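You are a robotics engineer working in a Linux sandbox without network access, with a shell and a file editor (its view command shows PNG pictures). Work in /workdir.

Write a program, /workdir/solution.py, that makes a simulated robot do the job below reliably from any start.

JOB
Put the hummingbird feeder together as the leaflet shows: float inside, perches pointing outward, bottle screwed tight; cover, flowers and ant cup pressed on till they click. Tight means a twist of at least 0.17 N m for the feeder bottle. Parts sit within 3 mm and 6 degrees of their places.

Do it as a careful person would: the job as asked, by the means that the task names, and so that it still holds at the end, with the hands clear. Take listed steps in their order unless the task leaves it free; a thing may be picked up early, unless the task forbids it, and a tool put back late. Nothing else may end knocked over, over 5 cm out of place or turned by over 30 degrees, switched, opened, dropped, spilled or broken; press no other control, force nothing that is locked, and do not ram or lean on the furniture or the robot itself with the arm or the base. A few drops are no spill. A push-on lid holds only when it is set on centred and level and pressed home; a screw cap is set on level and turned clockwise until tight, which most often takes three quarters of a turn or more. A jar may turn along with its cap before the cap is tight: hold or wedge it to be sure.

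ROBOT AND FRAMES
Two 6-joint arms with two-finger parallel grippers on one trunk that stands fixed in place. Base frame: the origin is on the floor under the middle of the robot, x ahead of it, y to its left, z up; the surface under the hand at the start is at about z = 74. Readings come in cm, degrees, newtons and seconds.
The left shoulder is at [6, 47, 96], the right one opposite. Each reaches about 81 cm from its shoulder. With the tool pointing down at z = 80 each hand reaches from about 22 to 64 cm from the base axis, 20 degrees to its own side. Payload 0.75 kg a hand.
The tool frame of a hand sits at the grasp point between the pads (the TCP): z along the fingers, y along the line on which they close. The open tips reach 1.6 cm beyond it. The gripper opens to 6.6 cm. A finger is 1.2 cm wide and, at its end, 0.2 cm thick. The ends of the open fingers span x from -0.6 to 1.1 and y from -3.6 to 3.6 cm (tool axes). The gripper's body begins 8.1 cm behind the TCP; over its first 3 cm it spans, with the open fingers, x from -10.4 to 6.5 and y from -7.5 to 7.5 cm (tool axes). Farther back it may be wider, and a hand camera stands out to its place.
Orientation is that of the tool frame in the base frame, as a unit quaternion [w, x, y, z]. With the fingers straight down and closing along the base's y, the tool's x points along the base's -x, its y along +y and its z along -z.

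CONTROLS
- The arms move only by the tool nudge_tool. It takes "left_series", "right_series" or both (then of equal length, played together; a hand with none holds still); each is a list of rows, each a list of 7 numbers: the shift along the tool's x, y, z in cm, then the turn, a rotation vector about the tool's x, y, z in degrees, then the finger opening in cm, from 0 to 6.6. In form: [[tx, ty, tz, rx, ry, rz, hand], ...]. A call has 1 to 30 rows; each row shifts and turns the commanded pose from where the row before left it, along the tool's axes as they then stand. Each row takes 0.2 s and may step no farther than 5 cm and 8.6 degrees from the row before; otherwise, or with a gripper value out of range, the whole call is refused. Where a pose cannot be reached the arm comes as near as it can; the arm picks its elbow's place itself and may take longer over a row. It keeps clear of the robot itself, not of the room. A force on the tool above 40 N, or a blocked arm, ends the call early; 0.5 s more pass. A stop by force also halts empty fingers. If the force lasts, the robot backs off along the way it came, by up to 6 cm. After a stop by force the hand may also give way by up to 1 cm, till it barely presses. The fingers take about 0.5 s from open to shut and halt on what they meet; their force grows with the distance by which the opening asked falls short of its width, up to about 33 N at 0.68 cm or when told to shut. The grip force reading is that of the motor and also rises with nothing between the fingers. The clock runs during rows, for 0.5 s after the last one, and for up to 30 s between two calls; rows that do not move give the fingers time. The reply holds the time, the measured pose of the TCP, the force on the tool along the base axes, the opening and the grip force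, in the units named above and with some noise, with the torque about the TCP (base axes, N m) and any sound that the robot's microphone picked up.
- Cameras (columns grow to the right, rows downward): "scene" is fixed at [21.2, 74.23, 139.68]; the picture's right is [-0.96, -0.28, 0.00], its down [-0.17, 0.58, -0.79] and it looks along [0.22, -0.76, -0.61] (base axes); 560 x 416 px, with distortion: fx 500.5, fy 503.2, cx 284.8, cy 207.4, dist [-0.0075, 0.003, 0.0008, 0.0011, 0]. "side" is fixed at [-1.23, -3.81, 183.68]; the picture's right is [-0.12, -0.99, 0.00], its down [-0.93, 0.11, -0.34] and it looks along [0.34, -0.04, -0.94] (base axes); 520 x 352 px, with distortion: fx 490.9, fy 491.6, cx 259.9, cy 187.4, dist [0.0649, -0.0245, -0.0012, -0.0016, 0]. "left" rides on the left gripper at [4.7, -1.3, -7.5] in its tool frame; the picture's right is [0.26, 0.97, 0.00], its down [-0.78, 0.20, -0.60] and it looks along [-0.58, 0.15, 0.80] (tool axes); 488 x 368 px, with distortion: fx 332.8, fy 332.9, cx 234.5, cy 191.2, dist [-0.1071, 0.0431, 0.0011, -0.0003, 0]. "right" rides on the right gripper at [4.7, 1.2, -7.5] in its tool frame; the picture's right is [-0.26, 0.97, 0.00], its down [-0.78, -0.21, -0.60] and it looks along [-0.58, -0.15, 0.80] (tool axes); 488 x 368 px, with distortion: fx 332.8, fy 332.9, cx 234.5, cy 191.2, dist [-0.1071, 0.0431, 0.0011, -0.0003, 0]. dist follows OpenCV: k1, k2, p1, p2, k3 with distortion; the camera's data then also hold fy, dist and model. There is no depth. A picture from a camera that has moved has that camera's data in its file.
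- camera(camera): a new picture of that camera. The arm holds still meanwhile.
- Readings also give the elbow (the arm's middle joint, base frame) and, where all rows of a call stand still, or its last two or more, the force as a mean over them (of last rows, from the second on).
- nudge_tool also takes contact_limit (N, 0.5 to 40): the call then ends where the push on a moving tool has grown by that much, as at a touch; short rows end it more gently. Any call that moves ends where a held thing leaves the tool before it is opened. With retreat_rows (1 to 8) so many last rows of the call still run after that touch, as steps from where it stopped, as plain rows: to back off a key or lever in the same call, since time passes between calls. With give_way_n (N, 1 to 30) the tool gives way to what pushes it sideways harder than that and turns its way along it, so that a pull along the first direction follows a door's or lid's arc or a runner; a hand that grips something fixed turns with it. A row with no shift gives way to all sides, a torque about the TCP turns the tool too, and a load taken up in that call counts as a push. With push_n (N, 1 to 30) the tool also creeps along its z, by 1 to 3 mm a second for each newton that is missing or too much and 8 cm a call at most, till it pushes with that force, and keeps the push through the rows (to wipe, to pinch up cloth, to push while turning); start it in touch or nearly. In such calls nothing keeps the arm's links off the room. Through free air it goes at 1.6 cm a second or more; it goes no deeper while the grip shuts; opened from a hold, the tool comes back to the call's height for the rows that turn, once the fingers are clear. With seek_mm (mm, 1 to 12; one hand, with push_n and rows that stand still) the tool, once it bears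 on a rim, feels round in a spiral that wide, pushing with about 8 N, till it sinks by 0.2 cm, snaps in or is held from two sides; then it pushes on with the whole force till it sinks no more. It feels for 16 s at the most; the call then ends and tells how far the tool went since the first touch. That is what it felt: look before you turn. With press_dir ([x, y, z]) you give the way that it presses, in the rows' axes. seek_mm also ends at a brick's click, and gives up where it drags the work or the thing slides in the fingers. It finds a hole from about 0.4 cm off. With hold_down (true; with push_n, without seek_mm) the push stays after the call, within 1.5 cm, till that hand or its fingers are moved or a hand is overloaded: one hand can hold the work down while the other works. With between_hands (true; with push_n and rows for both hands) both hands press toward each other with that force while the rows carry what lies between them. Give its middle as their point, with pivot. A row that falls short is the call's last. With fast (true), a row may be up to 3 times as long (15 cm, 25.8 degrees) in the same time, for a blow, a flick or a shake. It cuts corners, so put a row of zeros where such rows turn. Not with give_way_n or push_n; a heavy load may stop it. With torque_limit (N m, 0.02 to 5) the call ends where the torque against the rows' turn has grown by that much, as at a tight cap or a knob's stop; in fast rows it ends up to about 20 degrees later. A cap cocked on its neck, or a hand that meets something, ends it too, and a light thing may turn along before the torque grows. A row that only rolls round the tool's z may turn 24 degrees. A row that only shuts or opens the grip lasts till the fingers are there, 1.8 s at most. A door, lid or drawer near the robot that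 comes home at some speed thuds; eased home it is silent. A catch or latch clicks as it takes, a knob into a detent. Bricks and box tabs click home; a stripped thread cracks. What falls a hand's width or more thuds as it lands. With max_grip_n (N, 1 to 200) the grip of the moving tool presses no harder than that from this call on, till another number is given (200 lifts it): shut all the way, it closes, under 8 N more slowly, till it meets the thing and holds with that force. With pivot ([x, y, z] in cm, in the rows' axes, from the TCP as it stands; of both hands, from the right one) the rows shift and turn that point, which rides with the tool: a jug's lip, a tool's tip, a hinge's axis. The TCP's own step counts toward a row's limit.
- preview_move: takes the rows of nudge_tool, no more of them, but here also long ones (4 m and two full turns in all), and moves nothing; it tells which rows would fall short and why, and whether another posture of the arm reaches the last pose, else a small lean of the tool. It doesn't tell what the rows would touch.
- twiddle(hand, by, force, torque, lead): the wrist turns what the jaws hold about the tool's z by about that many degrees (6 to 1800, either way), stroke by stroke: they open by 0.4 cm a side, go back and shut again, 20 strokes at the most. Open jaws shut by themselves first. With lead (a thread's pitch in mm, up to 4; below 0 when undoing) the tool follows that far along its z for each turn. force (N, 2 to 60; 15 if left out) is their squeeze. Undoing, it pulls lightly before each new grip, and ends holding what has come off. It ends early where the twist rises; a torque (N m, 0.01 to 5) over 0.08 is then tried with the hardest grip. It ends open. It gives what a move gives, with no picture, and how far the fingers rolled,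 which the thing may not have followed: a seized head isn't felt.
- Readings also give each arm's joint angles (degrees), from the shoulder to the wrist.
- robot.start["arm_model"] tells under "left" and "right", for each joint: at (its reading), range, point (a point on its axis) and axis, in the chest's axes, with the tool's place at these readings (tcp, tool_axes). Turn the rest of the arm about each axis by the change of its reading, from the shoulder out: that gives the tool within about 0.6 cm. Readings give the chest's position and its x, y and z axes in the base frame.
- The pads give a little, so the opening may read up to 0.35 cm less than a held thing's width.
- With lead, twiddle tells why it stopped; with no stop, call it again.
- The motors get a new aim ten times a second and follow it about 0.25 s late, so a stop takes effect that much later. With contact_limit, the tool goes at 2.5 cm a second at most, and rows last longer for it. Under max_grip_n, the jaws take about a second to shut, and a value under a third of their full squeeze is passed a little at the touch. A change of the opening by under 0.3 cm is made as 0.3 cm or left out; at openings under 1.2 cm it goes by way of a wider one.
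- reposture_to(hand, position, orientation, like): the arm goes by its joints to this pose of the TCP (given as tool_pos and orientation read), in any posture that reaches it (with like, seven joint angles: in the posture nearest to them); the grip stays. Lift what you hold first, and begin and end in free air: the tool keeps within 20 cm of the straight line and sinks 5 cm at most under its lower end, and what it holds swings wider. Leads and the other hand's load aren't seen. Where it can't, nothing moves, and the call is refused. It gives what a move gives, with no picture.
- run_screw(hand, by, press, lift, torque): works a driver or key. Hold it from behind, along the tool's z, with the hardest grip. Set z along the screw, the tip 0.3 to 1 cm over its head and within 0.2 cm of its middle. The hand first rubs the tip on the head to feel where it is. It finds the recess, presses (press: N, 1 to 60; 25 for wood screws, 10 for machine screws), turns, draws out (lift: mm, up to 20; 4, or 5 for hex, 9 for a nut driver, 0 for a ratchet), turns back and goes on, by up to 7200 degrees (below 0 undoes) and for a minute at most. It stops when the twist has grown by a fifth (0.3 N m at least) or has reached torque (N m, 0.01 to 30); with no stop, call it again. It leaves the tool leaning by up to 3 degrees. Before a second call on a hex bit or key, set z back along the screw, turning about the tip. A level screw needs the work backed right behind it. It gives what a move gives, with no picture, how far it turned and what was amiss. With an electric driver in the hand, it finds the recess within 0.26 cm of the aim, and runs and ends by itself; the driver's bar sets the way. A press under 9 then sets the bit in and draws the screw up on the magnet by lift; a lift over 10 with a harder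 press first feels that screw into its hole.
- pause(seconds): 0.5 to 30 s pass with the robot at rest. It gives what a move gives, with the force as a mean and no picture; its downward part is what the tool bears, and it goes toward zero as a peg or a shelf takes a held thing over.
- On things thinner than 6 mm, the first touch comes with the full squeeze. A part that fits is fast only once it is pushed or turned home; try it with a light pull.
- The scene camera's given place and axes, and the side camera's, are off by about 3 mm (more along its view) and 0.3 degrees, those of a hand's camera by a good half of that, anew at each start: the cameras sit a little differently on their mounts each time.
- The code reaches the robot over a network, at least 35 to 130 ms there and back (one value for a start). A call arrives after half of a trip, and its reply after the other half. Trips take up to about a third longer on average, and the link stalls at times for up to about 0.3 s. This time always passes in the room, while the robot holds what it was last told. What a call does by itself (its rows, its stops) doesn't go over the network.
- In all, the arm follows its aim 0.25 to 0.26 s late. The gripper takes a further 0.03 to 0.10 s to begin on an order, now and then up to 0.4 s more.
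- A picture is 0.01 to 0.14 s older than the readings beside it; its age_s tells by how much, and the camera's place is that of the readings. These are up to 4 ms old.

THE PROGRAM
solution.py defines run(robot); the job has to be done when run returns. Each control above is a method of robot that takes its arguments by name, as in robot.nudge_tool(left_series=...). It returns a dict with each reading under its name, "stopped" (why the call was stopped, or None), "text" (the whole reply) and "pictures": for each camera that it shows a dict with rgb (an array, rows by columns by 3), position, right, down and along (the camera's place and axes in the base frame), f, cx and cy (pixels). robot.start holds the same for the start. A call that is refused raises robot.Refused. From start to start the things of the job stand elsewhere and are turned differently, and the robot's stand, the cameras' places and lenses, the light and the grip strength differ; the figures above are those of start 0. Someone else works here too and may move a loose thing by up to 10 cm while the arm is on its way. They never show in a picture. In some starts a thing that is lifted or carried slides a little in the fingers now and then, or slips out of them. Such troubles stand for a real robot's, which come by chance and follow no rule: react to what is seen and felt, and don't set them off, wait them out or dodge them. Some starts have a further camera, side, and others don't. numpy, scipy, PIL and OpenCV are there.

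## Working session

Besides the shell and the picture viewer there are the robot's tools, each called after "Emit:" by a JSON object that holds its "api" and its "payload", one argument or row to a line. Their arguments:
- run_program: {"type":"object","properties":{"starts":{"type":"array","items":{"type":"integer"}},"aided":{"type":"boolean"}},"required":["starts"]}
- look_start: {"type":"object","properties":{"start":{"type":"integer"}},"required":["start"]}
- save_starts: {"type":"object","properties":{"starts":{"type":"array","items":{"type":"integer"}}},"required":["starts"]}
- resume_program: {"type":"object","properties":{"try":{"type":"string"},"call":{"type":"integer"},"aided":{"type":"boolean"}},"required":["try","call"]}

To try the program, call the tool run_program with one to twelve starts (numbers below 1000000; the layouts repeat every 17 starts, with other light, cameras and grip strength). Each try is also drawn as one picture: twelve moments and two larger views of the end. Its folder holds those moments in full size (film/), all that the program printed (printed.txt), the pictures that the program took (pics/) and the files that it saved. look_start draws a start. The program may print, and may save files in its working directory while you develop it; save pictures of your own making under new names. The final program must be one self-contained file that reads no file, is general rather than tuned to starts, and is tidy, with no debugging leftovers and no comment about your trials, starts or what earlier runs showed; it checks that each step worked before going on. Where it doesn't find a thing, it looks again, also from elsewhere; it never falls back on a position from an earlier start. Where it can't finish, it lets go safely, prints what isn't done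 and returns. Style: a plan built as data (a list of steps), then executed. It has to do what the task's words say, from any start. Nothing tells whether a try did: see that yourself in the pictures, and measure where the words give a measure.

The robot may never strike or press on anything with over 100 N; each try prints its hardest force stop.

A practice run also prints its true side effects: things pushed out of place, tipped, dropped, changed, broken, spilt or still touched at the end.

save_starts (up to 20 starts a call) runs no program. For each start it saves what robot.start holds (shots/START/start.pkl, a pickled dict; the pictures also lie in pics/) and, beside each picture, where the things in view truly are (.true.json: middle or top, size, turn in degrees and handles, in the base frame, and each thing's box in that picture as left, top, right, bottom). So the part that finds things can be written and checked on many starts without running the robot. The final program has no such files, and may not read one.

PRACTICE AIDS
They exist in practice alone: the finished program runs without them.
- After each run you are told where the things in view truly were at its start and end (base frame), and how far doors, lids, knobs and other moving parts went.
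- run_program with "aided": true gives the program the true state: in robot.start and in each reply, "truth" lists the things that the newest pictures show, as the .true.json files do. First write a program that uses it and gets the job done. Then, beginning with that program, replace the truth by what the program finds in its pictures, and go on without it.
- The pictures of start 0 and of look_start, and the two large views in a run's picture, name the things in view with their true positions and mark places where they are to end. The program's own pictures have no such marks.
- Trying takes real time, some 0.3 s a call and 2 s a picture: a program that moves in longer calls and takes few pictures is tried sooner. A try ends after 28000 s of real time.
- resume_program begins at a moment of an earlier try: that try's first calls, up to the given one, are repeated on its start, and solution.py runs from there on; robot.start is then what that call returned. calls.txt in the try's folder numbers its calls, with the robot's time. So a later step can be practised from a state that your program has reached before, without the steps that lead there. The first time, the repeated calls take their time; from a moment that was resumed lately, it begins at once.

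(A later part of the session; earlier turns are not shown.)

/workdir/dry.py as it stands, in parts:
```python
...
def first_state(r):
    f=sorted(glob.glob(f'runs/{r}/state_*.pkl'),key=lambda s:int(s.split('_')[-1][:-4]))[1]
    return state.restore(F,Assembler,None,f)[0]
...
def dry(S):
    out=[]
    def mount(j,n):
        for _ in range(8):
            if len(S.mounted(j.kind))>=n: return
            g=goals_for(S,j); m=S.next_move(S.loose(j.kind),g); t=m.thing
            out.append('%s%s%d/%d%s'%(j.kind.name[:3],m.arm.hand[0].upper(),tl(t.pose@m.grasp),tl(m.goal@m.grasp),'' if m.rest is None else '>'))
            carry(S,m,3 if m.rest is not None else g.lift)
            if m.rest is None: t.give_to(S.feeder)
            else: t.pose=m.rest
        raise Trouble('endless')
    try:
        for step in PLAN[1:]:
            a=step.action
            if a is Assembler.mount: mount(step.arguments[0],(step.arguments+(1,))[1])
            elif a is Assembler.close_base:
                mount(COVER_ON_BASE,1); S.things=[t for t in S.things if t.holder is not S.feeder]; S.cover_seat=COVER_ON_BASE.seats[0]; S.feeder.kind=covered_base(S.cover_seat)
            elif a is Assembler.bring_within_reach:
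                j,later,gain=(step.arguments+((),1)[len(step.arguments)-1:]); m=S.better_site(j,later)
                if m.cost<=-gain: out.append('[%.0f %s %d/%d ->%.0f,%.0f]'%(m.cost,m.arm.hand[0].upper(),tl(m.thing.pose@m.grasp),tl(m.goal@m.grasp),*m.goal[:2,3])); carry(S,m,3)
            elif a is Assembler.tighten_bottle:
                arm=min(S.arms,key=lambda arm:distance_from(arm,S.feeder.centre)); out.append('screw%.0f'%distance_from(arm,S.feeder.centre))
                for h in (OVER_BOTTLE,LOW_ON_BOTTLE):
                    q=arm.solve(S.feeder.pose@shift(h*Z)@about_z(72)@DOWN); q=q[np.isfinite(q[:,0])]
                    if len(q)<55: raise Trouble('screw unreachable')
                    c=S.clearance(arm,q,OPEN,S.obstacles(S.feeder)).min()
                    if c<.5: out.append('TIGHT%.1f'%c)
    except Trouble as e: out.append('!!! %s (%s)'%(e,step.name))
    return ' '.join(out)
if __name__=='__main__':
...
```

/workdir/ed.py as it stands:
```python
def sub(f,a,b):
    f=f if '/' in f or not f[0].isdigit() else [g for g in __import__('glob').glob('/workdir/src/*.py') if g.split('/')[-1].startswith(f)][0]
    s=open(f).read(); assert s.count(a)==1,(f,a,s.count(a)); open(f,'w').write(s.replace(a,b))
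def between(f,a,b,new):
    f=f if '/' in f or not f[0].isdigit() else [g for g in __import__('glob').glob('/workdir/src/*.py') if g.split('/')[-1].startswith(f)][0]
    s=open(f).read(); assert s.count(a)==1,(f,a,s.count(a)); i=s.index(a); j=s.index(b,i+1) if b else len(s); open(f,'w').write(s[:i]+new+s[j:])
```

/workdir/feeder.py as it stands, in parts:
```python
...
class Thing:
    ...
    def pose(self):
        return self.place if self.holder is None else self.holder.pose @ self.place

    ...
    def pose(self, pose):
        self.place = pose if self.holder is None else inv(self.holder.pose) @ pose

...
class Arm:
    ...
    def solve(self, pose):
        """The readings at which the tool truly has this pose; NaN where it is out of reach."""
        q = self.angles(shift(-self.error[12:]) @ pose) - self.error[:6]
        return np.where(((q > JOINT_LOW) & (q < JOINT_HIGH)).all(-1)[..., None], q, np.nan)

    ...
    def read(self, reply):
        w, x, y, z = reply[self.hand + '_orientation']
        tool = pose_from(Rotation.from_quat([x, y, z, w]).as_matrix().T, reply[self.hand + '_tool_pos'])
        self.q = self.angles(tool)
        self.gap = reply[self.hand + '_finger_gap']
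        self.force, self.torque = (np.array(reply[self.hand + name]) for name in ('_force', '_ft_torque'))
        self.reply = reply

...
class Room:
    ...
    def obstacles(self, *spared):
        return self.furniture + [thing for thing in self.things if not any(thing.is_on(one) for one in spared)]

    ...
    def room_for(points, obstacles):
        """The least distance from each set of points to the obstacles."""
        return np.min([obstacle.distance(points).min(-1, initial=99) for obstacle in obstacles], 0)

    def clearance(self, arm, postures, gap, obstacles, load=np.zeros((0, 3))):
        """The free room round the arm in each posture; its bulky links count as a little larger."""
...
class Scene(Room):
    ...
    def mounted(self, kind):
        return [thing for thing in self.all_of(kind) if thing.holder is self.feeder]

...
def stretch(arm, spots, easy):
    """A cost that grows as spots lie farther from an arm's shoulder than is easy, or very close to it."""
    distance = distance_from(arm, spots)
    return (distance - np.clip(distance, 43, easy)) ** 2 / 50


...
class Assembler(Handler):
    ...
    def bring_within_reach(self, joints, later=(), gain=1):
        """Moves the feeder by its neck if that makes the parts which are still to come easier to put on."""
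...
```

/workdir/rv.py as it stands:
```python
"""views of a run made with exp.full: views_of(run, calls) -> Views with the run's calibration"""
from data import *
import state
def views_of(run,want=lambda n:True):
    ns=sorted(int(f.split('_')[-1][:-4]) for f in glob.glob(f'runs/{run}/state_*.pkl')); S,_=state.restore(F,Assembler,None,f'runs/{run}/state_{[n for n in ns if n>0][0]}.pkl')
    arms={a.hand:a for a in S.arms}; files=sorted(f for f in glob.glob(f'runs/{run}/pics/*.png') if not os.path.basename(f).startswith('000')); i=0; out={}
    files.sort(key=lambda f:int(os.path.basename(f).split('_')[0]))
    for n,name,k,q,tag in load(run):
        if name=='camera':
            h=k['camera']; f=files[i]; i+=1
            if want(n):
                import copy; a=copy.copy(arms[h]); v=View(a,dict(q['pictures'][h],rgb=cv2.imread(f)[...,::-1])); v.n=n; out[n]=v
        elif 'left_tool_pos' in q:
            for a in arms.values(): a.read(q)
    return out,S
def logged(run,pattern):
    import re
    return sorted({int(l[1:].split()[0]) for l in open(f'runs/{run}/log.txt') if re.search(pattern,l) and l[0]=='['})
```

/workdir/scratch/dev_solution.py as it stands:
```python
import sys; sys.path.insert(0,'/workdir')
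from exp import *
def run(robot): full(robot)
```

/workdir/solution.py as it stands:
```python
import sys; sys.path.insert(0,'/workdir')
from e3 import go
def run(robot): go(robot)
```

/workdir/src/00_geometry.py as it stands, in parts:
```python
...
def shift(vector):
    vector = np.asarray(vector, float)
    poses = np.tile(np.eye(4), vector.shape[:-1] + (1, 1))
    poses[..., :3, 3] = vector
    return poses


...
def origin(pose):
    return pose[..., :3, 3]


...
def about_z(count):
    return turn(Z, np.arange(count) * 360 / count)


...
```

```bash
cd /workdir && cat src/70_planner.py src/80_skills.py
```

```text
# ---------------------------------------------------------------- choosing arm, grasp and goal

HOVER = 5.0
OVER_BOTTLE = 19.0
RELAY_COST = 4.0


@cache
def grasps(kind):
    """All poses of the tool on a part in which the fingers fit round it, and the grip of each."""
    poses, grips = [], []
    for grip in kind.grips:
        across = unit(np.cross(Z + 1e-6 * Y, grip.axes))
        frames = np.array([pose_from([x, y, np.cross(x, y)], grip.centre) for x, y in zip(across, grip.axes)])
        tools = frames[:, None, None] @ turn(Y, np.arange(-180, 180, grip.step))[:, None] @ about_z(2) @ shift(grip.depth * Z - PAD)
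        tools = tools.reshape(-1, 4, 4)
        for gap in (grip.width + 0.4, grip.gap):
            hand = np.vstack([finger(gap, side, z) for side in (-1, 1) for z in np.arange(1.6, -6, -0.3)] + [HAND_BODY])
            tools = tools[kind.bulk.distance(apply(tools, hand)).min(1) > 0.02]
        poses += list(tools)
        grips += [grip] * len(tools)
    return np.array(poses), grips


@dataclass
class Goals:
    """The poses in which a thing may end, the height from which it is lowered and the force that presses it home."""
    poses: np.ndarray
    lift: float
    force: float = 0

    @classmethod
    def of(cls, joint, poses):
        return cls(poses, joint.depth + 2.3, joint.force)


@dataclass
class Move:
    """One carry: an arm takes a thing with a grasp and brings it to a goal, a seat or a spot on the table.

    A part that is let go over the table comes to `rest` in a pose of its own.
    """
    cost: float
    arm: Arm = None
    thing: Thing = None
    grasp: np.ndarray = None
    grip: Grip = None
    goal: np.ndarray = None
    rest: np.ndarray = None
    source: np.ndarray = None


class Planner(Scene):
    """Weighs up the ways of bringing a part somewhere."""

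    @staticmethod
    def strain(arm, tools):
        """How awkward these poses of the tool are: far from upright or near the ends of the joints' travel."""
        tilt = angle_between(axis_of(tools), -Z)
        cost = np.full(tilt.shape, np.inf)
        q = arm.solve(tools[tilt < 62])
        near_end = np.maximum(1 - np.minimum(q - JOINT_LOW, JOINT_HIGH - q) / [10, 12, 25, 40, 15, 25], 0)
        cost[tilt < 62] = np.nan_to_num((tilt[tilt < 62] / 28) ** 2 + 2 * np.square(near_end).sum(-1), nan=np.inf)
        return cost

    def effort(self, arm, tools, grips, lift, obstacles):
        """The cost of having the tool in these poses, with room to come and go, to shut and to lift the part."""
        cost, mounted = self.strain(arm, tools), [thing for thing in obstacles if thing.holder is self.feeder]
        for grip in set(grips):
            chosen = np.isfinite(cost) & [other is grip for other in grips]
            _, first, same = np.unique(np.int32(np.round(tools[chosen][:, :3].reshape(-1, 12) * 50 + 0.123)), axis=0,
                                       return_index=True, return_inverse=True)
            poses, room = tools[chosen][first], np.ones(len(first))
            checks = [(way, grip.gap, obstacles, 0) for way in
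                      (poses, poses @ shift(-2 * Z), poses @ shift(-HOVER * Z), shift(lift * Z) @ poses)]
            for way, gap, things, margin in checks + [(poses, grip.width, mounted, 0.1)] * bool(mounted):
                postures = arm.solve(way)
                room[np.isnan(postures[:, 0])] = 0
                for part in np.array_split(np.flatnonzero(room > 0.1), 1 + len(poses) // 200):
                    room[part] = np.minimum(room[part], self.clearance(arm, postures[part], gap, things) - margin)
            cost[chosen] += np.where(room > 0.1, 2 * (1 - room) ** 2, np.inf)[same.ravel()]
        return cost

    def fetching(self, arm, thing):
        """The cost of each grasp on a thing where it lies."""
        poses, grips = grasps(thing.kind)
        others = [other for other in self.obstacles(arm) if other is not thing]
        return self.effort(arm, thing.pose @ poses, grips, 3, others) + [grip.cost for grip in grips]

    def seating(self, arm, thing, goals, chosen):
        """The cost of each goal with each chosen grasp; a part is best held toward the camera and pressed from above."""
        poses, grips = grasps(thing.kind)
        tools = goals.poses[:, None] @ poses[chosen]
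        unseen = np.maximum(0.2 - apply(inv(poses[chosen]), thing.kind.looks.centre)[:, 0, 0], 0)
        aslant = goals.force / 27 * (angle_between(axis_of(tools), -Z) / 30) ** 4
        return self.effort(arm, tools, [grips[k] for k in chosen], goals.lift, self.obstacles(thing, arm)) + unseen + aslant

    def direct(self, thing, goals):
        """The best single carry of a thing to one of the goals."""
        poses, grips = grasps(thing.kind)
        best = Move(np.inf)
        for arm in self.arms:
            fetch = np.where([grip.firm for grip in grips], self.fetching(arm, thing), np.inf)
            usable = np.flatnonzero(fetch < min(best.cost, fetch.min() + 6))
            if len(usable):
                cost = fetch[usable] + self.seating(arm, thing, goals, usable)
                goal, index = np.unravel_index(cost.argmin(), cost.shape)
                if cost.min() < best.cost:
                    best = Move(cost.min(), arm, thing, poses[usable[index]], grips[usable[index]], goals.poses[goal])
        return best

    def free_spots(self, spared, inset, step=2):
        """Spots on the table top and the free room round each."""
        spots = grid(np.arange(max(self.table[0, 0], 20) + inset, self.table[1, 0] - inset, step),
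                     np.arange(self.table[0, 1] + inset, self.table[1, 1] - inset, step), [TABLE])
        spots = spots[[self.on_table_top(spot) for spot in spots]]
        room = np.full(len(spots), 99.0)
        for obstacle in self.obstacles(*spared)[2:]:
            hull = cv2.convexHull(np.float32(apply(obstacle.pose, obstacle.kind.bulk.points)[:, :2]))
            room = np.minimum(room, [-cv2.pointPolygonTest(hull, tuple(map(float, spot[:2])), True) for spot in spots])
        return spots, room

    def places_for(self, thing):
        """Free places on the table: the poses in which to let a thing go, those it comes to rest in, and their cost."""
        kind = thing.kind
        spots, room = self.free_spots([thing], 5 + kind.looks.radius)
        crowded = np.maximum(kind.looks.radius + 6 - room, 0) ** 2 / 8 + np.where(room < kind.looks.radius + 1.5, np.inf, 0)
        crowded += norm(spots - thing.centre) / 60
        reach = np.array([stretch(arm, spots, 48) for arm in self.arms])
        chosen = {index for score in (*reach, reach.sum(0)) for index in spread_out(spots, score + crowded, 2, 5)}
        if not chosen:
            raise Trouble(f'there is no room for the {kind.name}')
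        places = [(spots[index], crowded[index], yaw, drop) for index in chosen for yaw in about_z(12) for drop in kind.drops]
        let_go, resting = (on_table(kind, np.array([shift(spot) @ yaw @ drop[k] @ shift(-kind.looks.centre)
                                                    for spot, _, yaw, drop in places])) for k in (0, 1))
        return let_go, resting, np.array([crowd + angle_between(drop[0][2, :3], drop[1][2, :3]) / 40 for _, crowd, _, drop in places])

    def over_table(self, arm, kind, places):
        """The cost of each grasp on a part in each of these free places."""
        poses, grips = grasps(kind)
        hands = np.array([apply(pose, np.vstack([finger(grip.gap, -1, 1.6), finger(grip.gap, 1, 1.6), HAND_BODY]))
                          for pose, grip in zip(poses, grips)])
        levels, same = np.unique(places[:, 2].round(3), axis=0, return_inverse=True)
        lowest = (hands @ levels[:, :3].T + levels[:, 3] - TABLE - np.r_[np.zeros(12), np.full(len(HAND_BODY), 0.6)][:, None]).min(1)
        place, index = np.nonzero(lowest.T[same.ravel()] > 0.15)
        cost = np.full((len(places), len(poses)), np.inf)
        cost[place, index] = self.strain(arm, places[place] @ poses[index])
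        return cost

    def relay(self, thing, goals):
        """The best first carry of a series that lays a part down and takes it anew till it can go to a goal."""
        poses, grips = grasps(thing.kind)
        let_go, resting, penalty = self.places_for(thing)
        penalty, extra = penalty + RELAY_COST, np.array([grip.cost for grip in grips])
        firm, seat = np.flatnonzero([grip.firm for grip in grips]), np.full((2, len(grips)), np.inf)
        for k, arm in enumerate(self.arms):
            seat[k, firm] = self.seating(arm, thing, goals, firm).min(0)
        put, take = ([self.over_table(arm, thing.kind, places) for arm in self.arms] for places in (let_go, resting))
        onward = np.full(len(let_go), np.inf)
        for _ in range(3):
            held = [np.minimum(seat[k], (put[k] + (onward + penalty)[:, None]).min(0)) for k in range(2)]
            onward = np.min([(take[k] + held[k] + extra).min(1) for k in range(2)], 0)

        def among_obstacles(arm, pose, strain, other_costs):
            few = np.argsort(strain + other_costs)[:40]
            cost = other_costs[few] + self.effort(arm, pose @ poses[few], [grips[i] for i in few], 3, self.obstacles(thing, arm))
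            return cost.min(), few[cost.argmin()]

        best = Move(np.inf)
        for k, arm in enumerate(self.arms):
            fetch = self.fetching(arm, thing)
            hope = (fetch + put[k]).min(1) + penalty + onward
            for place in np.argsort(hope)[:40]:
                if hope[place] < best.cost - 1:
                    cost, index = among_obstacles(arm, let_go[place], put[k][place], fetch)
                    cost += penalty[place] + min(among_obstacles(taker, resting[place], take[j][place], held[j] + extra)[0]
                                                 for j, taker in enumerate(self.arms))
                    if cost < best.cost:
                        best = Move(cost, arm, thing, poses[index], grips[index], let_go[place], resting[place])
        return best

    def next_move(self, things, goals):
        """A good carry for one of the things: straight to a goal if that is easy enough."""
        best = Move(np.inf)
        for plan, good_enough in ((self.direct, 3), (self.relay, 12)):
            for thing in sorted(things, key=lambda thing: norm(thing.centre - self.feeder.centre)):
                best = min(best, plan(thing, goals), key=lambda move: move.cost)
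                if best.cost < good_enough:
                    break
            if best.cost < 8:
                break
        if best.arm is None:
            for thing in things:
                thing.lost = True
            raise Trouble(f'no hand can bring the {things[0].kind.name} to its place')
        return best

    def site_cost(self, spots, joints):
        """A rough measure of how hard it is to put on these kinds of part while the feeder stands on the spots."""
        onto, cost = np.array([stretch(arm, spots, 51) for arm in self.arms]), np.zeros(len(spots))
        for part in (part for joint in joints for part in self.loose(joint.kind)):
            fetch = np.array([stretch(arm, part.centre, 55) for arm in self.arms])
            cost += np.minimum((fetch[:, None] + onto).min(0) - fetch.min(), onto.min(0) + 2 * RELAY_COST)
        if BOTTLE_IN_NECK in joints:
            above = shift(spots * [1, 1, 0] + (TABLE + OVER_BOTTLE + 1) * Z) @ DOWN @ about_z(2)[:, None]
            cost += np.min([30 * stretch(arm, spots, 53) + 50 * np.isnan(arm.solve(above)[..., 0]).all(0) for arm in self.arms], 0)
        return cost

    def hindrance(self, site, joints):
        """How much is in the way of the hands at the empty seats while the feeder stands in this pose."""
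        home, self.feeder.pose, cost = self.feeder.pose, site, 0
        for joint in joints:
            part, firm = Thing(joint.kind, site), np.flatnonzero([grip.firm for grip in grasps(joint.kind)[1]])
            for poses in self.empty_seats(joint):
                easiest = min(self.seating(arm, part, Goals.of(joint, poses[::3]), firm).min() for arm in self.arms)
                cost += np.clip(easiest - RELAY_COST, 0, 40)
        self.feeder.pose = home
        return cost

    def better_site(self, joints, later):
        """The carry of the feeder to a place that suits the joints better; its cost is net of that gain.

        Those that come `later` count only as far as they would spare it a second carry.
        """
        feeder = self.feeder
        spots, room = self.free_spots([feeder], 9, step=1)
        headroom = self.room_for(spots[:, None] + 12 * Z, self.furniture[2:] + self.tall_things(feeder))
        cramped = np.where(room > 9.6, np.square(np.maximum([13 - room, 18 - headroom, 31 - spots[:, 0]], 0)).sum(0) / 4, np.inf)
        spots, cramped = np.vstack([spots, feeder.centre]), np.r_[cramped, 0]
        afterwards = self.site_cost(spots, later)
        cost = self.site_cost(spots, joints) + cramped + np.minimum(afterwards - (afterwards + cramped).min(), 3 * RELAY_COST)
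        cost = cost[:-1] - cost[-1] - self.hindrance(feeder.pose, joints)
        best = Move(np.inf)
        for index in spread_out(spots, cost, 8, 4):
            if cost[index] < min(best.cost - 1, -RELAY_COST):
                move = self.direct(feeder, Goals(shift(spots[index]) @ about_z(12), 3))
                if move.cost + cost[index] < best.cost:
                    move.cost += cost[index] + self.hindrance(move.goal, joints)
                    best = min(best, move, key=lambda move: move.cost)
        return best


def distance_from(arm, spots):
    return norm((spots - arm.shoulder)[..., :2])


def stretch(arm, spots, easy):
    """A cost that grows as spots lie farther from an arm's shoulder than is easy, or very close to it."""
    distance = distance_from(arm, spots)
    return (distance - np.clip(distance, 43, easy)) ** 2 / 50


def spread_out(spots, cost, count, apart):
    """The indices of the cheapest few spots that lie well apart."""
    chosen = []
    for index in np.argsort(cost)[:np.isfinite(cost).sum()]:
        if len(chosen) < count and all(norm(spots[index] - spots[other]) >= apart for other in chosen):
            chosen.append(index)
    return chosen
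# ---------------------------------------------------------------- handling parts

PROBES = turn(Z, 137.5 * np.arange(8))[:, :3, 0] * np.r_[0, np.linspace(0.15, 0.32, 7)][:, None]


class Handler(Planner):
    """Takes parts, carries them, sets them down and pushes them into their seats."""

    def __init__(self, robot):
        super().__init__(robot)
        self.move = None

    def go_to(self, arm, pose):
        posture = arm.solve(pose)
        if np.isnan(posture).any():
            raise Trouble(f'the {arm.hand} arm cannot reach that far')
        self.go(arm, posture)

    def pick(self, move):
        """Takes a thing and lifts it; False if it has turned out to lie otherwise than was thought."""
        arm, thing, planned = move.arm, move.thing, move.thing.pose
        self.use(arm)
        arm.opening = arm.gap = move.grip.gap
        self.go(arm, self.side_step(arm, thing.pose @ move.grasp @ shift(-HOVER * Z), marks_of(thing)))
        views = []
        for distance in (2.5, 0):
            views.append(self.photograph(arm))
            if not self.locate(thing, views) and (distance or not self.locate(thing, views[:1])):
                self.inspect(arm, thing)
                return False
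            change = twist_to(planned, thing.pose)
            if norm(change[:3]) > 1 or norm(change[3:]) > 12:
                return False
            goal = thing.pose @ move.grasp
            if distance:
                self.go_to(arm, goal @ shift(-HOVER * Z))
            arm.slide(goal @ shift(-distance * Z))
        arm.tip = PAD
        arm.settle(goal, 0.15)
        arm.grip(0)
        if not self.holds(move):
            self.let_go(move)
            thing.lost = True
            raise Trouble(f'the fingers missed the {thing.kind.name}')
        self.move, move.source = move, thing.pose
        thing.give_to(arm)
        arm.retreat(shift(3 * Z) @ arm.pose)
        self.check_held(move)
        return True

    @staticmethod
    def holds(move):
        return max(move.grip.width - 0.5, 0.05) < move.arm.gap < move.grip.width + 0.25

    def check_held(self, move):
        """Makes sure that the part is still in the hand and measures how it lies there; returns the picture."""
        if not self.holds(move):
            raise Trouble(f'the {move.thing.kind.name} is not between the fingers as it should be')
        view = self.photograph(move.arm)
        self.measure_held(view, move.thing)
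        return view

    def let_go(self, move, holder=None):
        """Opens the hand and draws it back; over the table it opens wide, so that nothing stays hooked on a finger."""
        arm, wide = move.arm, min(move.grip.gap + 2.5 * (holder is None), OPEN)
        move.thing.give_to(holder)
        self.move = None
        arm.grip(move.grip.gap)
        for back in (1.5, HOVER - 1.5):
            self.open_if_free(arm, wide, move.thing)
            arm.retreat(arm.pose @ shift(-back * Z))
        self.open_if_free(arm, wide, move.thing)

    def lay_down(self, move):
        arm, thing = move.arm, move.thing
        self.go_to(arm, shift(3 * Z) @ move.goal @ inv(thing.place))
        self.measure_held(self.photograph(arm), thing)
        arm.slide(shift(0.1 * Z) @ move.goal @ inv(thing.place))
        thing.lost = True
        self.let_go(move)
        thing.pose = move.goal if move.rest is None else move.rest

    def put_aside(self, move):
        """Lays a part that could not be brought to its goal on a free spot close by, or back where it was."""
        arm, thing = move.arm, move.thing
        arm.retreat(shift(2.5 * Z) @ arm.pose)
        let_go, resting, cost = self.places_for(thing)
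        let_go, resting = (np.concatenate([poses, [move.source]]) for poses in (let_go, resting))
        cost = np.r_[cost + norm(origin(let_go[:-1]) - thing.centre) / 8 + self.random.uniform(0, 1, len(cost)), 8]
        cost += np.minimum(self.effort(arm, let_go @ inv(thing.place), [move.grip], 3, self.obstacles(arm)), 99)
        move.goal, move.rest = let_go[cost.argmin()], resting[cost.argmin()]
        self.lay_down(move)

    def recover(self):
        """Gets the hands empty and clear after a mishap."""
        move = self.move
        if move:
            move.arm.grip(0)
            if move.arm.gap > min(0.5 * move.grip.width, 0.15):
                self.put_aside(move)
            else:
                move.thing.give_to(None)
                move.thing.pose, move.thing.lost, self.move = on_table(move.thing.kind, move.thing.pose), True, None
        for arm in self.arms:
            if self.clearance(arm, arm.q[None], arm.gap, self.obstacles(arm))[0] < 0.5:
                arm.retreat(arm.pose @ shift(-3 * Z))

    def line_up(self, move, seat, depth):
        """Holds a part just over the mouth of its seat, by pictures of both; returns the tool's pose at home."""
        arm, thing, feeder = move.arm, move.thing, self.feeder

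        def goal(height):
            return feeder.pose @ seat @ shift(height * Z) @ inv(thing.place)

        bottom = thing.kind.bulk.low[2] * Z
        marks = np.vstack([apply(seat, lathe((1.2, depth), sides=12) + bottom), FEEDER_MARKS])
        for _ in range(4):
            self.go(arm, self.side_step(arm, goal(depth + 2), apply(feeder.pose, marks)))
            before = feeder.pose
            if not self.locate(feeder, [self.check_held(move)]):
                self.inspect(arm, feeder)
            elif norm(origin(before) - origin(feeder.pose)) < 1:
                break
        self.go_to(arm, goal(depth + 2))
        arm.slide(goal(depth + 0.6))
        self.locate(feeder, [self.check_held(move)])
        arm.tip = apply(thing.place, bottom)[0]
        return goal(0)

    @staticmethod
    def sink(arm, home, joint):
        """Lowers the held part till it is home or on the rim, pressing harder where it sticks.

        Returns its height over `home` and whether it has clicked.
        """
        height, push, snaps = -arm.miss(home)[2], 0, arm.sounds['snap']
        for _ in range(40):
            inside, pressing = joint.has_entered(height), min(arm.force[2], push) > 7
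            step = 0.4 if inside and height > 0.6 else 0.22
            arm.lean(arm.pose if pressing else shift((height - step) * Z) @ home, push)
            progress, height = height + arm.miss(home)[2], -arm.miss(home)[2]
            if arm.sounds['snap'] > snaps or height < (-0.5 if joint.force else 0.15):
                break
            if progress > 0.06:
                continue
            if inside and arm.force[2] < max(joint.force, 5) and push < 36:
                push += 3.5 if arm.force[2] > 5 else 1.5
            elif not inside and push < (4 if arm.force[2] < 3 else 1):
                push += 1.5
            else:
                break
        arm.lean(arm.pose, 0)
        return height, arm.sounds['snap'] > snaps

    def insert(self, move, seat, joint):
        """Puts the held part into its seat and lets go. Where it meets the rim, it tries spots round about."""
        arm = move.arm
        for _ in range(3):
            home, height = self.line_up(move, seat, joint.depth), joint.depth
            for aside in apply(turn(Z, self.random.uniform(0, 360)), PROBES):
                arm.settle(shift(aside + (height + 0.5) * Z) @ home, 0.06)
                height, clicked = self.sink(arm, shift(aside) @ home, joint)
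                if clicked if joint.clicks else abs(height) < 0.45:
                    self.let_go(move, self.feeder)
                    move.thing.place = seat
                    return
                if joint.has_entered(height) or height > joint.depth + 0.6:
                    break
                arm.retreat(shift(0.6 * Z) @ arm.pose)
            arm.retreat(shift((joint.depth + 2 + arm.miss(home)[2]) * Z) @ arm.pose)
        raise Trouble(f'the {move.thing.kind.name} does not go home')
```

```bash
cd /workdir && cat src/90_assembly.py; cat h4.py; cat lg.sh; cat build.sh
```

```text
# ---------------------------------------------------------------- the assembly

SEATED_WITHIN = np.array([0.35, 0.35, 0.35, 8, 8, 15])
THREAD_TURN = 900
THREAD_PITCH = 0.3
AMPLY_TIGHT = 0.17 + 0.06
LOW_ON_BOTTLE = 9.6
WRIST_FRICTION = 0.05


class Assembler(Handler):
    """The steps of the leaflet. Each can be begun again after a mishap."""

    def __init__(self, robot):
        super().__init__(robot)
        self.screwed = 0

    def nearest_arm(self, thing):
        return min(self.arms, key=lambda arm: distance_from(arm, thing.centre) + 0.2 * norm(origin(arm.pose) - thing.centre))

    def update(self, kind):
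        """Looks for all things that are not where they were, and sweeps the table if no part of this kind is known."""
        for thing in [thing for thing in self.things if thing.lost]:
            self.inspect(self.nearest_arm(thing), thing)
        if not self.loose(kind):
            aside = self.random.uniform(0, 8)
            self.discover(kind, [view for arm in self.arms for view in self.sweep(arm, aside)])
        if not self.loose(kind):
            raise Trouble(f'no {kind.name} is to be seen')

    def mount(self, joint, count=1):
        """Puts on parts of a kind until `count` of them sit."""
        kind = joint.kind
        for _ in range(8):
            if len(self.mounted(kind)) >= count:
                return
            self.update(kind)
            goals = np.concatenate(self.empty_seats(joint))
            seated = [part for part in self.loose(kind) if norm(twist_to(part.pose, goals) / SEATED_WITHIN).min() < 1]
            if seated and not joint.clicks:
                seated[0].give_to(self.feeder)
                continue
            move = self.next_move(self.loose(kind), Goals.of(joint, goals))
            seat = inv(self.feeder.pose) @ move.goal
            if not self.pick(move):
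                continue
            if move.rest is not None:
                self.lay_down(move)
                continue
            self.insert(move, seat, joint)
            if not joint.clicks and not self.confirm(move.arm, move.thing):
                raise Trouble(f'the {kind.name} does not sit in its place')
        if len(self.mounted(kind)) < count:
            raise Trouble(f'the {kind.name} could not be taken')

    def confirm(self, arm, thing):
        """Looks at a part in its seat; if two pictures show that it is not there, it counts as loose and lost."""
        postures, verdicts = [], []
        while True not in verdicts and verdicts.count(False) < 2 and len(verdicts) < 6:
            if verdicts:
                points = np.vstack([marks_of(thing), apply(self.feeder.pose, FEEDER_MARKS[:12])])
                postures.append(self.viewpoint(arm, points, (20, 28), postures, past=self.tall_things(thing)))
                self.go(arm, postures[-1])
            view = self.photograph(arm)
            verdicts.append(self.sits(view, thing) if self.locate(self.feeder, [view]) else None)
        if True not in verdicts and False in verdicts:
            thing.give_to(None)
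            thing.lost = True
        return not thing.lost

    def close_base(self):
        """Presses the cover on; from then on base and cover are one thing."""
        feeder = self.feeder
        if self.cover_seat is None:
            self.mount(COVER_ON_BASE)
            self.things = [thing for thing in self.things if thing.holder is not feeder]
            self.cover_seat = COVER_ON_BASE.seats[0]
            feeder.kind = covered_base(self.cover_seat)
        arm = self.nearest_arm(feeder)
        self.use(arm)
        self.go(arm, self.viewpoint(arm, apply(feeder.pose, FEEDER_MARKS), (20, 25), slant=30))
        view = self.photograph(arm)
        for _ in range(3):
            if not self.locate(feeder, [view]):
                self.inspect(arm, feeder)
                raise Trouble('the feeder has moved')
            cover = fit([self.sight(view, feeder)], COVER, feeder.pose @ self.cover_seat, np.r_[SEATED[:3], 0.01, 0.01, 3], (4, 3, 2))
            self.cover_seat = COVER_ON_BASE.seats[0] @ turn(Z, rotvec(inv(feeder.pose) @ cover.pose)[2])
            feeder.kind = covered_base(self.cover_seat)

    def bring_within_reach(self, joints, later=(), gain=1):
        """Moves the feeder by its neck if that makes the parts which are still to come easier to put on."""
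        for _ in range(4):
            self.update(joints[0].kind)
            move = self.better_site(joints, later)
            if move.cost > -gain:
                return
            if self.pick(move):
                self.lay_down(move)
                self.inspect(move.arm, self.feeder)
                return

    def tighten_bottle(self):
        """Screws the bottle in from above while pressing down, which keeps the feeder from turning along."""
        feeder, bottle = self.feeder, self.mounted(BOTTLE)[0]
        arm = min(self.arms, key=lambda arm: distance_from(arm, feeder.centre))
        self.use(arm)
        arm.opening, arm.gap, arm.tip = OPEN, OPEN, np.zeros(3)

        def wound_back(height):
            tools = feeder.pose @ shift(height * Z) @ about_z(72) @ DOWN
            return tools[np.nan_to_num(np.abs(arm.solve(tools)[:, 5] + 158), nan=999).argmin()]

        self.go(arm, self.side_step(arm, wound_back(OVER_BOTTLE), apply(feeder.pose, FEEDER_MARKS)))
        if not self.locate(feeder, [self.photograph(arm)]):
            self.inspect(arm, feeder)
        self.go_to(arm, wound_back(OVER_BOTTLE))
        arm.slide(wound_back(LOW_ON_BOTTLE))
        for _ in range(6):
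            arm.follow([arm.solve(wound_back(LOW_ON_BOTTLE))])
            self.locate(feeder, [self.photograph(arm)])
            arm.settle(wound_back(LOW_ON_BOTTLE), 0.1)
            turned, twist = self.stroke(arm)
            self.screwed += turned
            bottle.place = shift(-THREAD_PITCH * min(self.screwed, THREAD_TURN) / 360 * Z) @ BOTTLE_IN_NECK.seats[0]
            if twist > AMPLY_TIGHT:
                break
        arm.retreat(shift((OVER_BOTTLE - LOW_ON_BOTTLE) * Z) @ arm.pose)
        feeder.lost = True
        if twist < AMPLY_TIGHT or self.screwed < 0.6 * THREAD_TURN:
            raise Trouble(f'the bottle has a twist of {twist:.2f} N m after {self.screwed:.0f} degrees')

    def stroke(self, arm):
        """One turn of the wrist with the bottle; returns how far it went and the twist that it ended with."""
        arm.grip(0)
        start, twist = arm.q[5], 0
        try:
            if abs(arm.gap - 5.1) > 0.4:
                raise Trouble('the fingers missed the bottle')
            arm.press(10)
            if arm.send(np.tile([0, 0, 0, 0, 0, 12], (int((135 - start) / 12), 1)), torque_limit=0.12)['stopped']:
                arm.aim = arm.q - arm.play(arm.q)[0]
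                twist = self.last_twist(arm)
            arm.lean(arm.pose, 0)
        finally:
            arm.grip(OPEN)
        return arm.q[5] - start, twist

    @staticmethod
    def last_twist(arm):
        """Turns on in small steps, pressing ever harder, till the bottle is tight or the wrist is at its end."""
        twist = 0
        for force in (12, 15, 18, 21):
            arm.press(force)
            for _ in range(7):
                if twist > AMPLY_TIGHT or arm.q[5] > 160:
                    return twist
                arm.insist([[0, 0, 0, 0, 0, 4]])
                first = arm.torque[2]
                arm.send(np.zeros((1, 6)))
                twist = min(first, arm.torque[2]) - WRIST_FRICTION
        return twist

    def check_perches(self):
        """Looks whether the perches, which fit loosely, are still in place, and puts back any that is not."""
        arm = self.nearest_arm(self.feeder)
        self.use(arm)
        for perch in self.mounted(PERCH):
            self.confirm(arm, perch)
        self.mount(PERCH_IN_LUG, PERCH.count)

    def check_catches(self):
        if any(arm.sounds['pop'] for arm in self.arms):
            raise Trouble('a part was heard to spring out of its catch')

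    def withdraw(self):
        for arm in self.arms:
            self.park(arm)


@dataclass
class Step:
    name: str
    action: callable
    arguments: tuple = ()


AFTER_FLOWERS = (PERCH_IN_LUG, BOTTLE_IN_NECK, CUP_ON_STUD)
PLAN = [
    Step('find the parts', Assembler.survey),
    Step('set the float on its pin', Assembler.mount, (FLOAT_ON_PIN,)),
    Step('press the cover on', Assembler.close_base),
    Step('stand the feeder where the flowers reach it', Assembler.bring_within_reach, ([FLOWER_IN_COVER], AFTER_FLOWERS)),
    *(Step(f'press flower {count} on', Assembler.mount, (FLOWER_IN_COVER, count)) for count in (1, 2, 3, 4)),
    Step('stand the feeder where the other parts reach it', Assembler.bring_within_reach, (AFTER_FLOWERS,)),
    *(Step(f'set perch {count} in, pointing outward', Assembler.mount, (PERCH_IN_LUG, count)) for count in (1, 2, 3, 4)),
    Step('stand the feeder where the bottle can be screwed in', Assembler.bring_within_reach, (AFTER_FLOWERS[1:], (), 30)),
    Step('set the bottle into the neck', Assembler.mount, (BOTTLE_IN_NECK,)),
    Step('screw the bottle tight', Assembler.tighten_bottle),
    Step('press the ant cup on', Assembler.mount, (CUP_ON_STUD,)),
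    Step('check the perches', Assembler.check_perches),
    Step('check that the catches have held', Assembler.check_catches),
    Step('take the hands away', Assembler.withdraw),
]
ATTEMPTS = 8


def succeeds(robot, action, *arguments):
    try:
        action(*arguments)
        return True
    except (Trouble, robot.Refused) as trouble:
        print(f'  {trouble}')
        return False


def carry_out(robot, assembler, step):
    return any(succeeds(robot, assembler.recover) and succeeds(robot, step.action, assembler, *step.arguments)
               for _ in range(ATTEMPTS))


def run(robot):
    assembler = Assembler(robot)
    for index, step in enumerate(PLAN):
        if not carry_out(robot, assembler, step):
            carry_out(robot, assembler, PLAN[-1])
            print('Not done:', '; '.join(step.name for step in PLAN[index:]))
            return
    print('The feeder is assembled.')
from rv import *
import time
def trouble(run,n): return state.restore(F,Assembler,None,f'runs/{run}/trouble_{n}.pkl')[0]
def goals_for(S,joint):
    return Goals.of(joint,np.concatenate(S.empty_seats(joint)))
tl=lambda T:round(angle_between(axis_of(T),-Z))
def desc(m): return '%.1f '%m.cost+(f'{m.arm.hand} w{m.grip.width} tilts {tl(m.thing.pose@m.grasp)},{tl(m.goal@m.grasp)} to {origin(m.goal)} up {m.goal[2,:3]}' if m.arm else '')
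def at(run,n): return state.restore(F,Assembler,None,f'runs/{run}/state_{n}.pkl')[0]
#!/bin/sh
# lg.sh run from to [pattern] [width]
awk -v a=$2 -v b=$3 '{n=substr($1,2)+0; if ($0 ~ /^\[/) ok=(n>=a && n<=b); if (ok) print}' runs/$1/log.txt | grep -E "${4:-.}" | sed -E 's/ cpu=[0-9]+//; s/  +/ /g; s/\[ /[/g; s/ \]/]/g' | cut -c1-${5:-150}
#!/bin/sh
cd /workdir; python - <<'P'
import glob
open('feeder.py','w').write('\n\n\n'.join(open(f).read().strip('\n') for f in sorted(glob.glob('src/*.py')))+'\n')
P
python -c "import feeder" && wc -l feeder.py
```

```bash
cd /workdir && cp scratch/dev_solution.py solution.py && python - <<'P'
s=open('dry.py').read()
s=s.replace("""                    if c<.5: out.append('TIGHT%.1f'%c)
""","""                    if c<.5: out.append('TIGHT%.1f'%c)
                S.mounted(BOTTLE)[0].place=shift(-.75*Z)@BOTTLE_IN_NECK.seats[0]
""")
open('dry.py','w').write(s)
P
ls runs | tail -40; (python dry.py 021_start20 021_start22 > a.txt 2>&1 &) ; python dry.py 021_start24 021_start29; cat a.txt
```

```text
017_start3
017_start4
017_start9
018_start1
019_start0
019_start12
019_start13
019_start2
019_start3
019_start6
019_start8
019_start9
020_start1
020_start10
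020_start11
020_start14
020_start15
020_start16
020_start4
020_start5
020_start7
021_start1
021_start17
021_start19
021_start20
021_start22
021_start23
021_start24
021_start25
021_start26
021_start29
021_start30
022_start24
023_start24
024_start24
025_start24
026_start24
027_start24
028_start24
029_start24
021_start24 base 46,9 floL0/0 covL7/7 floL7/7 floL7/7 floL8/8 floL7/8 [-16 R 30/30 ->53,-44] perR28/10 perR28/10 perL2/2> perR23/15 perL35/30> perR23/15 botR37/53 screw48 antR0/0 44s
021_start29 base 50,1 floL22/23 covL22/23 [-24 L 23/23 ->39,8] floL8/8 floL7/7 floL7/7 floL7/8 perL23/15 perR2/2> perL28/10 perR2/2> perL28/10 perR52/30> perL28/10 botR38/53 screw51 antR22/22 37s
021_start20 base 28,13 floL7/7 covL7/7 floL0/0 floL7/7 floL7/7 floL30/52> floL38/30 [-11 R 23/22 ->50,-40] perR23/15 perR23/15 perR2/2> perR23/15 perR15/15> perR18/20 botR30/30 screw44 TIGHT-0.1 TIGHT-0.1 antR0/0 53s
```

```bash
cd /workdir && cat a.txt; cat > k5.py <<'P'
from dry import *
S=first_state('021_start20'); print(dry(S))
arm=S.arms[1]
for h in (OVER_BOTTLE,LOW_ON_BOTTLE):
    q=arm.solve(S.feeder.pose@shift(h*Z)@about_z(72)@DOWN); q=q[np.isfinite(q[:,0])]
    for o in S.obstacles(S.feeder):
        c=S.clearance(arm,q,OPEN,[o])
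        if c.min()<3: print(h,o.kind.name,c.min().round(1),q[c.argmin()].round(),origin(o.pose).round())
print(S.table)
P
python k5.py
```

```text
021_start20 base 28,13 floL7/7 covL7/7 floL0/0 floL7/7 floL7/7 floL30/52> floL38/30 [-11 R 23/22 ->50,-40] perR23/15 perR23/15 perR2/2> perR23/15 perR15/15> perR18/20 botR30/30 screw44 TIGHT-0.1 TIGHT-0.1 antR0/0 53s
floL7/7 covL7/7 floL0/0 floL7/7 floL7/7 floL30/52> floL38/30 [-11 R 23/22 ->50,-40] perR23/15 perR23/15 perR2/2> perR23/15 perR15/15> perR18/20 botR30/30 screw44 TIGHT-0.1 TIGHT-0.1 antR0/0
19.0 ledge -0.1 [ 8. 20. 87.  1. 72. 23.] [0. 0. 0.]
9.6 ledge -0.1 [ 8. 28. 95.  1. 57. 23.] [0. 0. 0.]
9.6 neighbour 2.3 [  8.  28.  95.   1.  57. 118.] [0. 0. 0.]
[[ 17.6 -54.4]
 [ 71.2  80. ]]
```

```bash
cd /workdir && cat a.txt; python - <<'P'
from ed import *
sub('70',"""            cost += np.min([30 * stretch(arm, spots, 53) + 50 * np.isnan(arm.solve(above)[..., 0]).all(0) for arm in self.arms], 0)
""","""            cost += np.min([30 * stretch(arm, spots, 53) + 50 * np.isnan(arm.solve(above)[..., 0]).all(0) for arm in self.arms], 0)
            cost += 20 * np.maximum(WRIST_SWEEP - self.room_for(origin(above[0])[:, None] + 4 * Z, self.furniture[2:]), 0)
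""")
sub('70',"""OVER_BOTTLE = 19.0
""","""OVER_BOTTLE = 19.0
WRIST_SWEEP = 16.0
""")
P
./build.sh; (python dry.py 021_start20 021_start17 021_start19 021_start23 > b.txt 2>&1 &) ; python dry.py 021_start25 021_start26 021_start30 021_start1; sleep 20; cat b.txt
```

```text
021_start20 base 28,13 floL7/7 covL7/7 floL0/0 floL7/7 floL7/7 floL30/52> floL38/30 [-11 R 23/22 ->50,-40] perR23/15 perR23/15 perR2/2> perR23/15 perR15/15> perR18/20 botR30/30 screw44 TIGHT-0.1 TIGHT-0.1 antR0/0 53s
021_start22 base 53,8 floL35/38> floL15/15 covL15/15 [-6 L 15/15 ->49,57] floL8/8 floL7/7 floL7/8 floL7/7 [-5 L 7/7 ->39,13] perL23/15 perR53/15 perR3/3> perL23/15 perR38/42> perL23/15 botR38/37 screw47 antR37/38 63s
2042 feeder.py
021_start25 base 41,2 floL0/0 covL7/7 [-13 R 15/15 ->35,2] floL7/8 floL7/7 floL8/8 floL37/45> floL45/23 perR23/15 perR28/10 perL15/15> perL23/15 perR30/38> perR40/36> perR18/20 botR45/45 screw54 antR0/0 58s
021_start26 base 40,20 floL0/0 covL0/0 floL0/0 floL7/7 floL8/7 floL30/30 perL28/10 perL38/0 perR26/26> perL23/15 perR20/48> perR40/36> perL28/10 botL30/30 screw43 antR15/15> antL0/0 53s
021_start30 base 29,1 floL0/0 covL7/7 floL7/7 floL8/7 floL7/8 floL8/8 perR18/20 perR28/10 perR28/10 perR15/15> perR28/10 botR7/8> botR38/52 screw52 antR15/15 35s
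021_start1 base 44,11 floL0/0 covL7/7 [-4 L 15/15 ->31,8] floL7/8 floL7/8 floL7/7 floL7/8 [-5 R 8/8 ->48,-38] perR23/15 perR18/20 perR28/10 perR18/20 botR30/60 screw43 antR0/0 40s
021_start20 base 28,13 floL7/7 covL7/7 [-4 L 7/8 ->29,10] floL0/0 floL7/8 floL7/8 floL45/37> floL38/30 perR33/5 perR2/2> perR38/0 perR12/12> perL23/15 perR15/15> perL28/10 botR22/22 screw44 antR15/15 63s
021_start17 base 46,-7 floR38/40> floR0/0 covL22/23 [-8 L 30/30 ->39,24] floL7/7 floL0/0 floL8/7 floL7/8 [-27 L 23/23 ->43,-8] perR23/15 perR23/15 perR23/15 perL3/3> perR23/15 botR30/30 screw54 antR0/0 44s
021_start19 base 38,5 floL0/0 covL7/7 [-11 R 15/15 ->31,0] floL7/8 floL7/8 floL7/7 floL7/8 perR23/15 perR23/15 perR2/2> perR23/15 perR2/2> perR23/15 botR45/45 screw53 antR0/0 38s
021_start23 base 36,-3 floL7/7 covL7/7 [-4 R 7/8 ->31,-1] floL7/7 floL23/23 floL8/8 floL7/8 perR23/15 perR13/25 perR18/20 perR7/7> perR28/10 botR37/53 screw53 antR15/15 36s
```

```bash
cd /workdir && python - <<'P'
from ed import *
sub('70',"aslant = goals.force / 27 *","aslant = (goals.force + 5) / 32 *")
sub('90',"def bring_within_reach(self, joints, later=(), gain=1):","def bring_within_reach(self, joints, later=(), gain=6):")
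P
./build.sh; cat solution.py
```

```text
2042 feeder.py
import sys; sys.path.insert(0,'/workdir')
from exp import *
def run(robot): full(robot)
```

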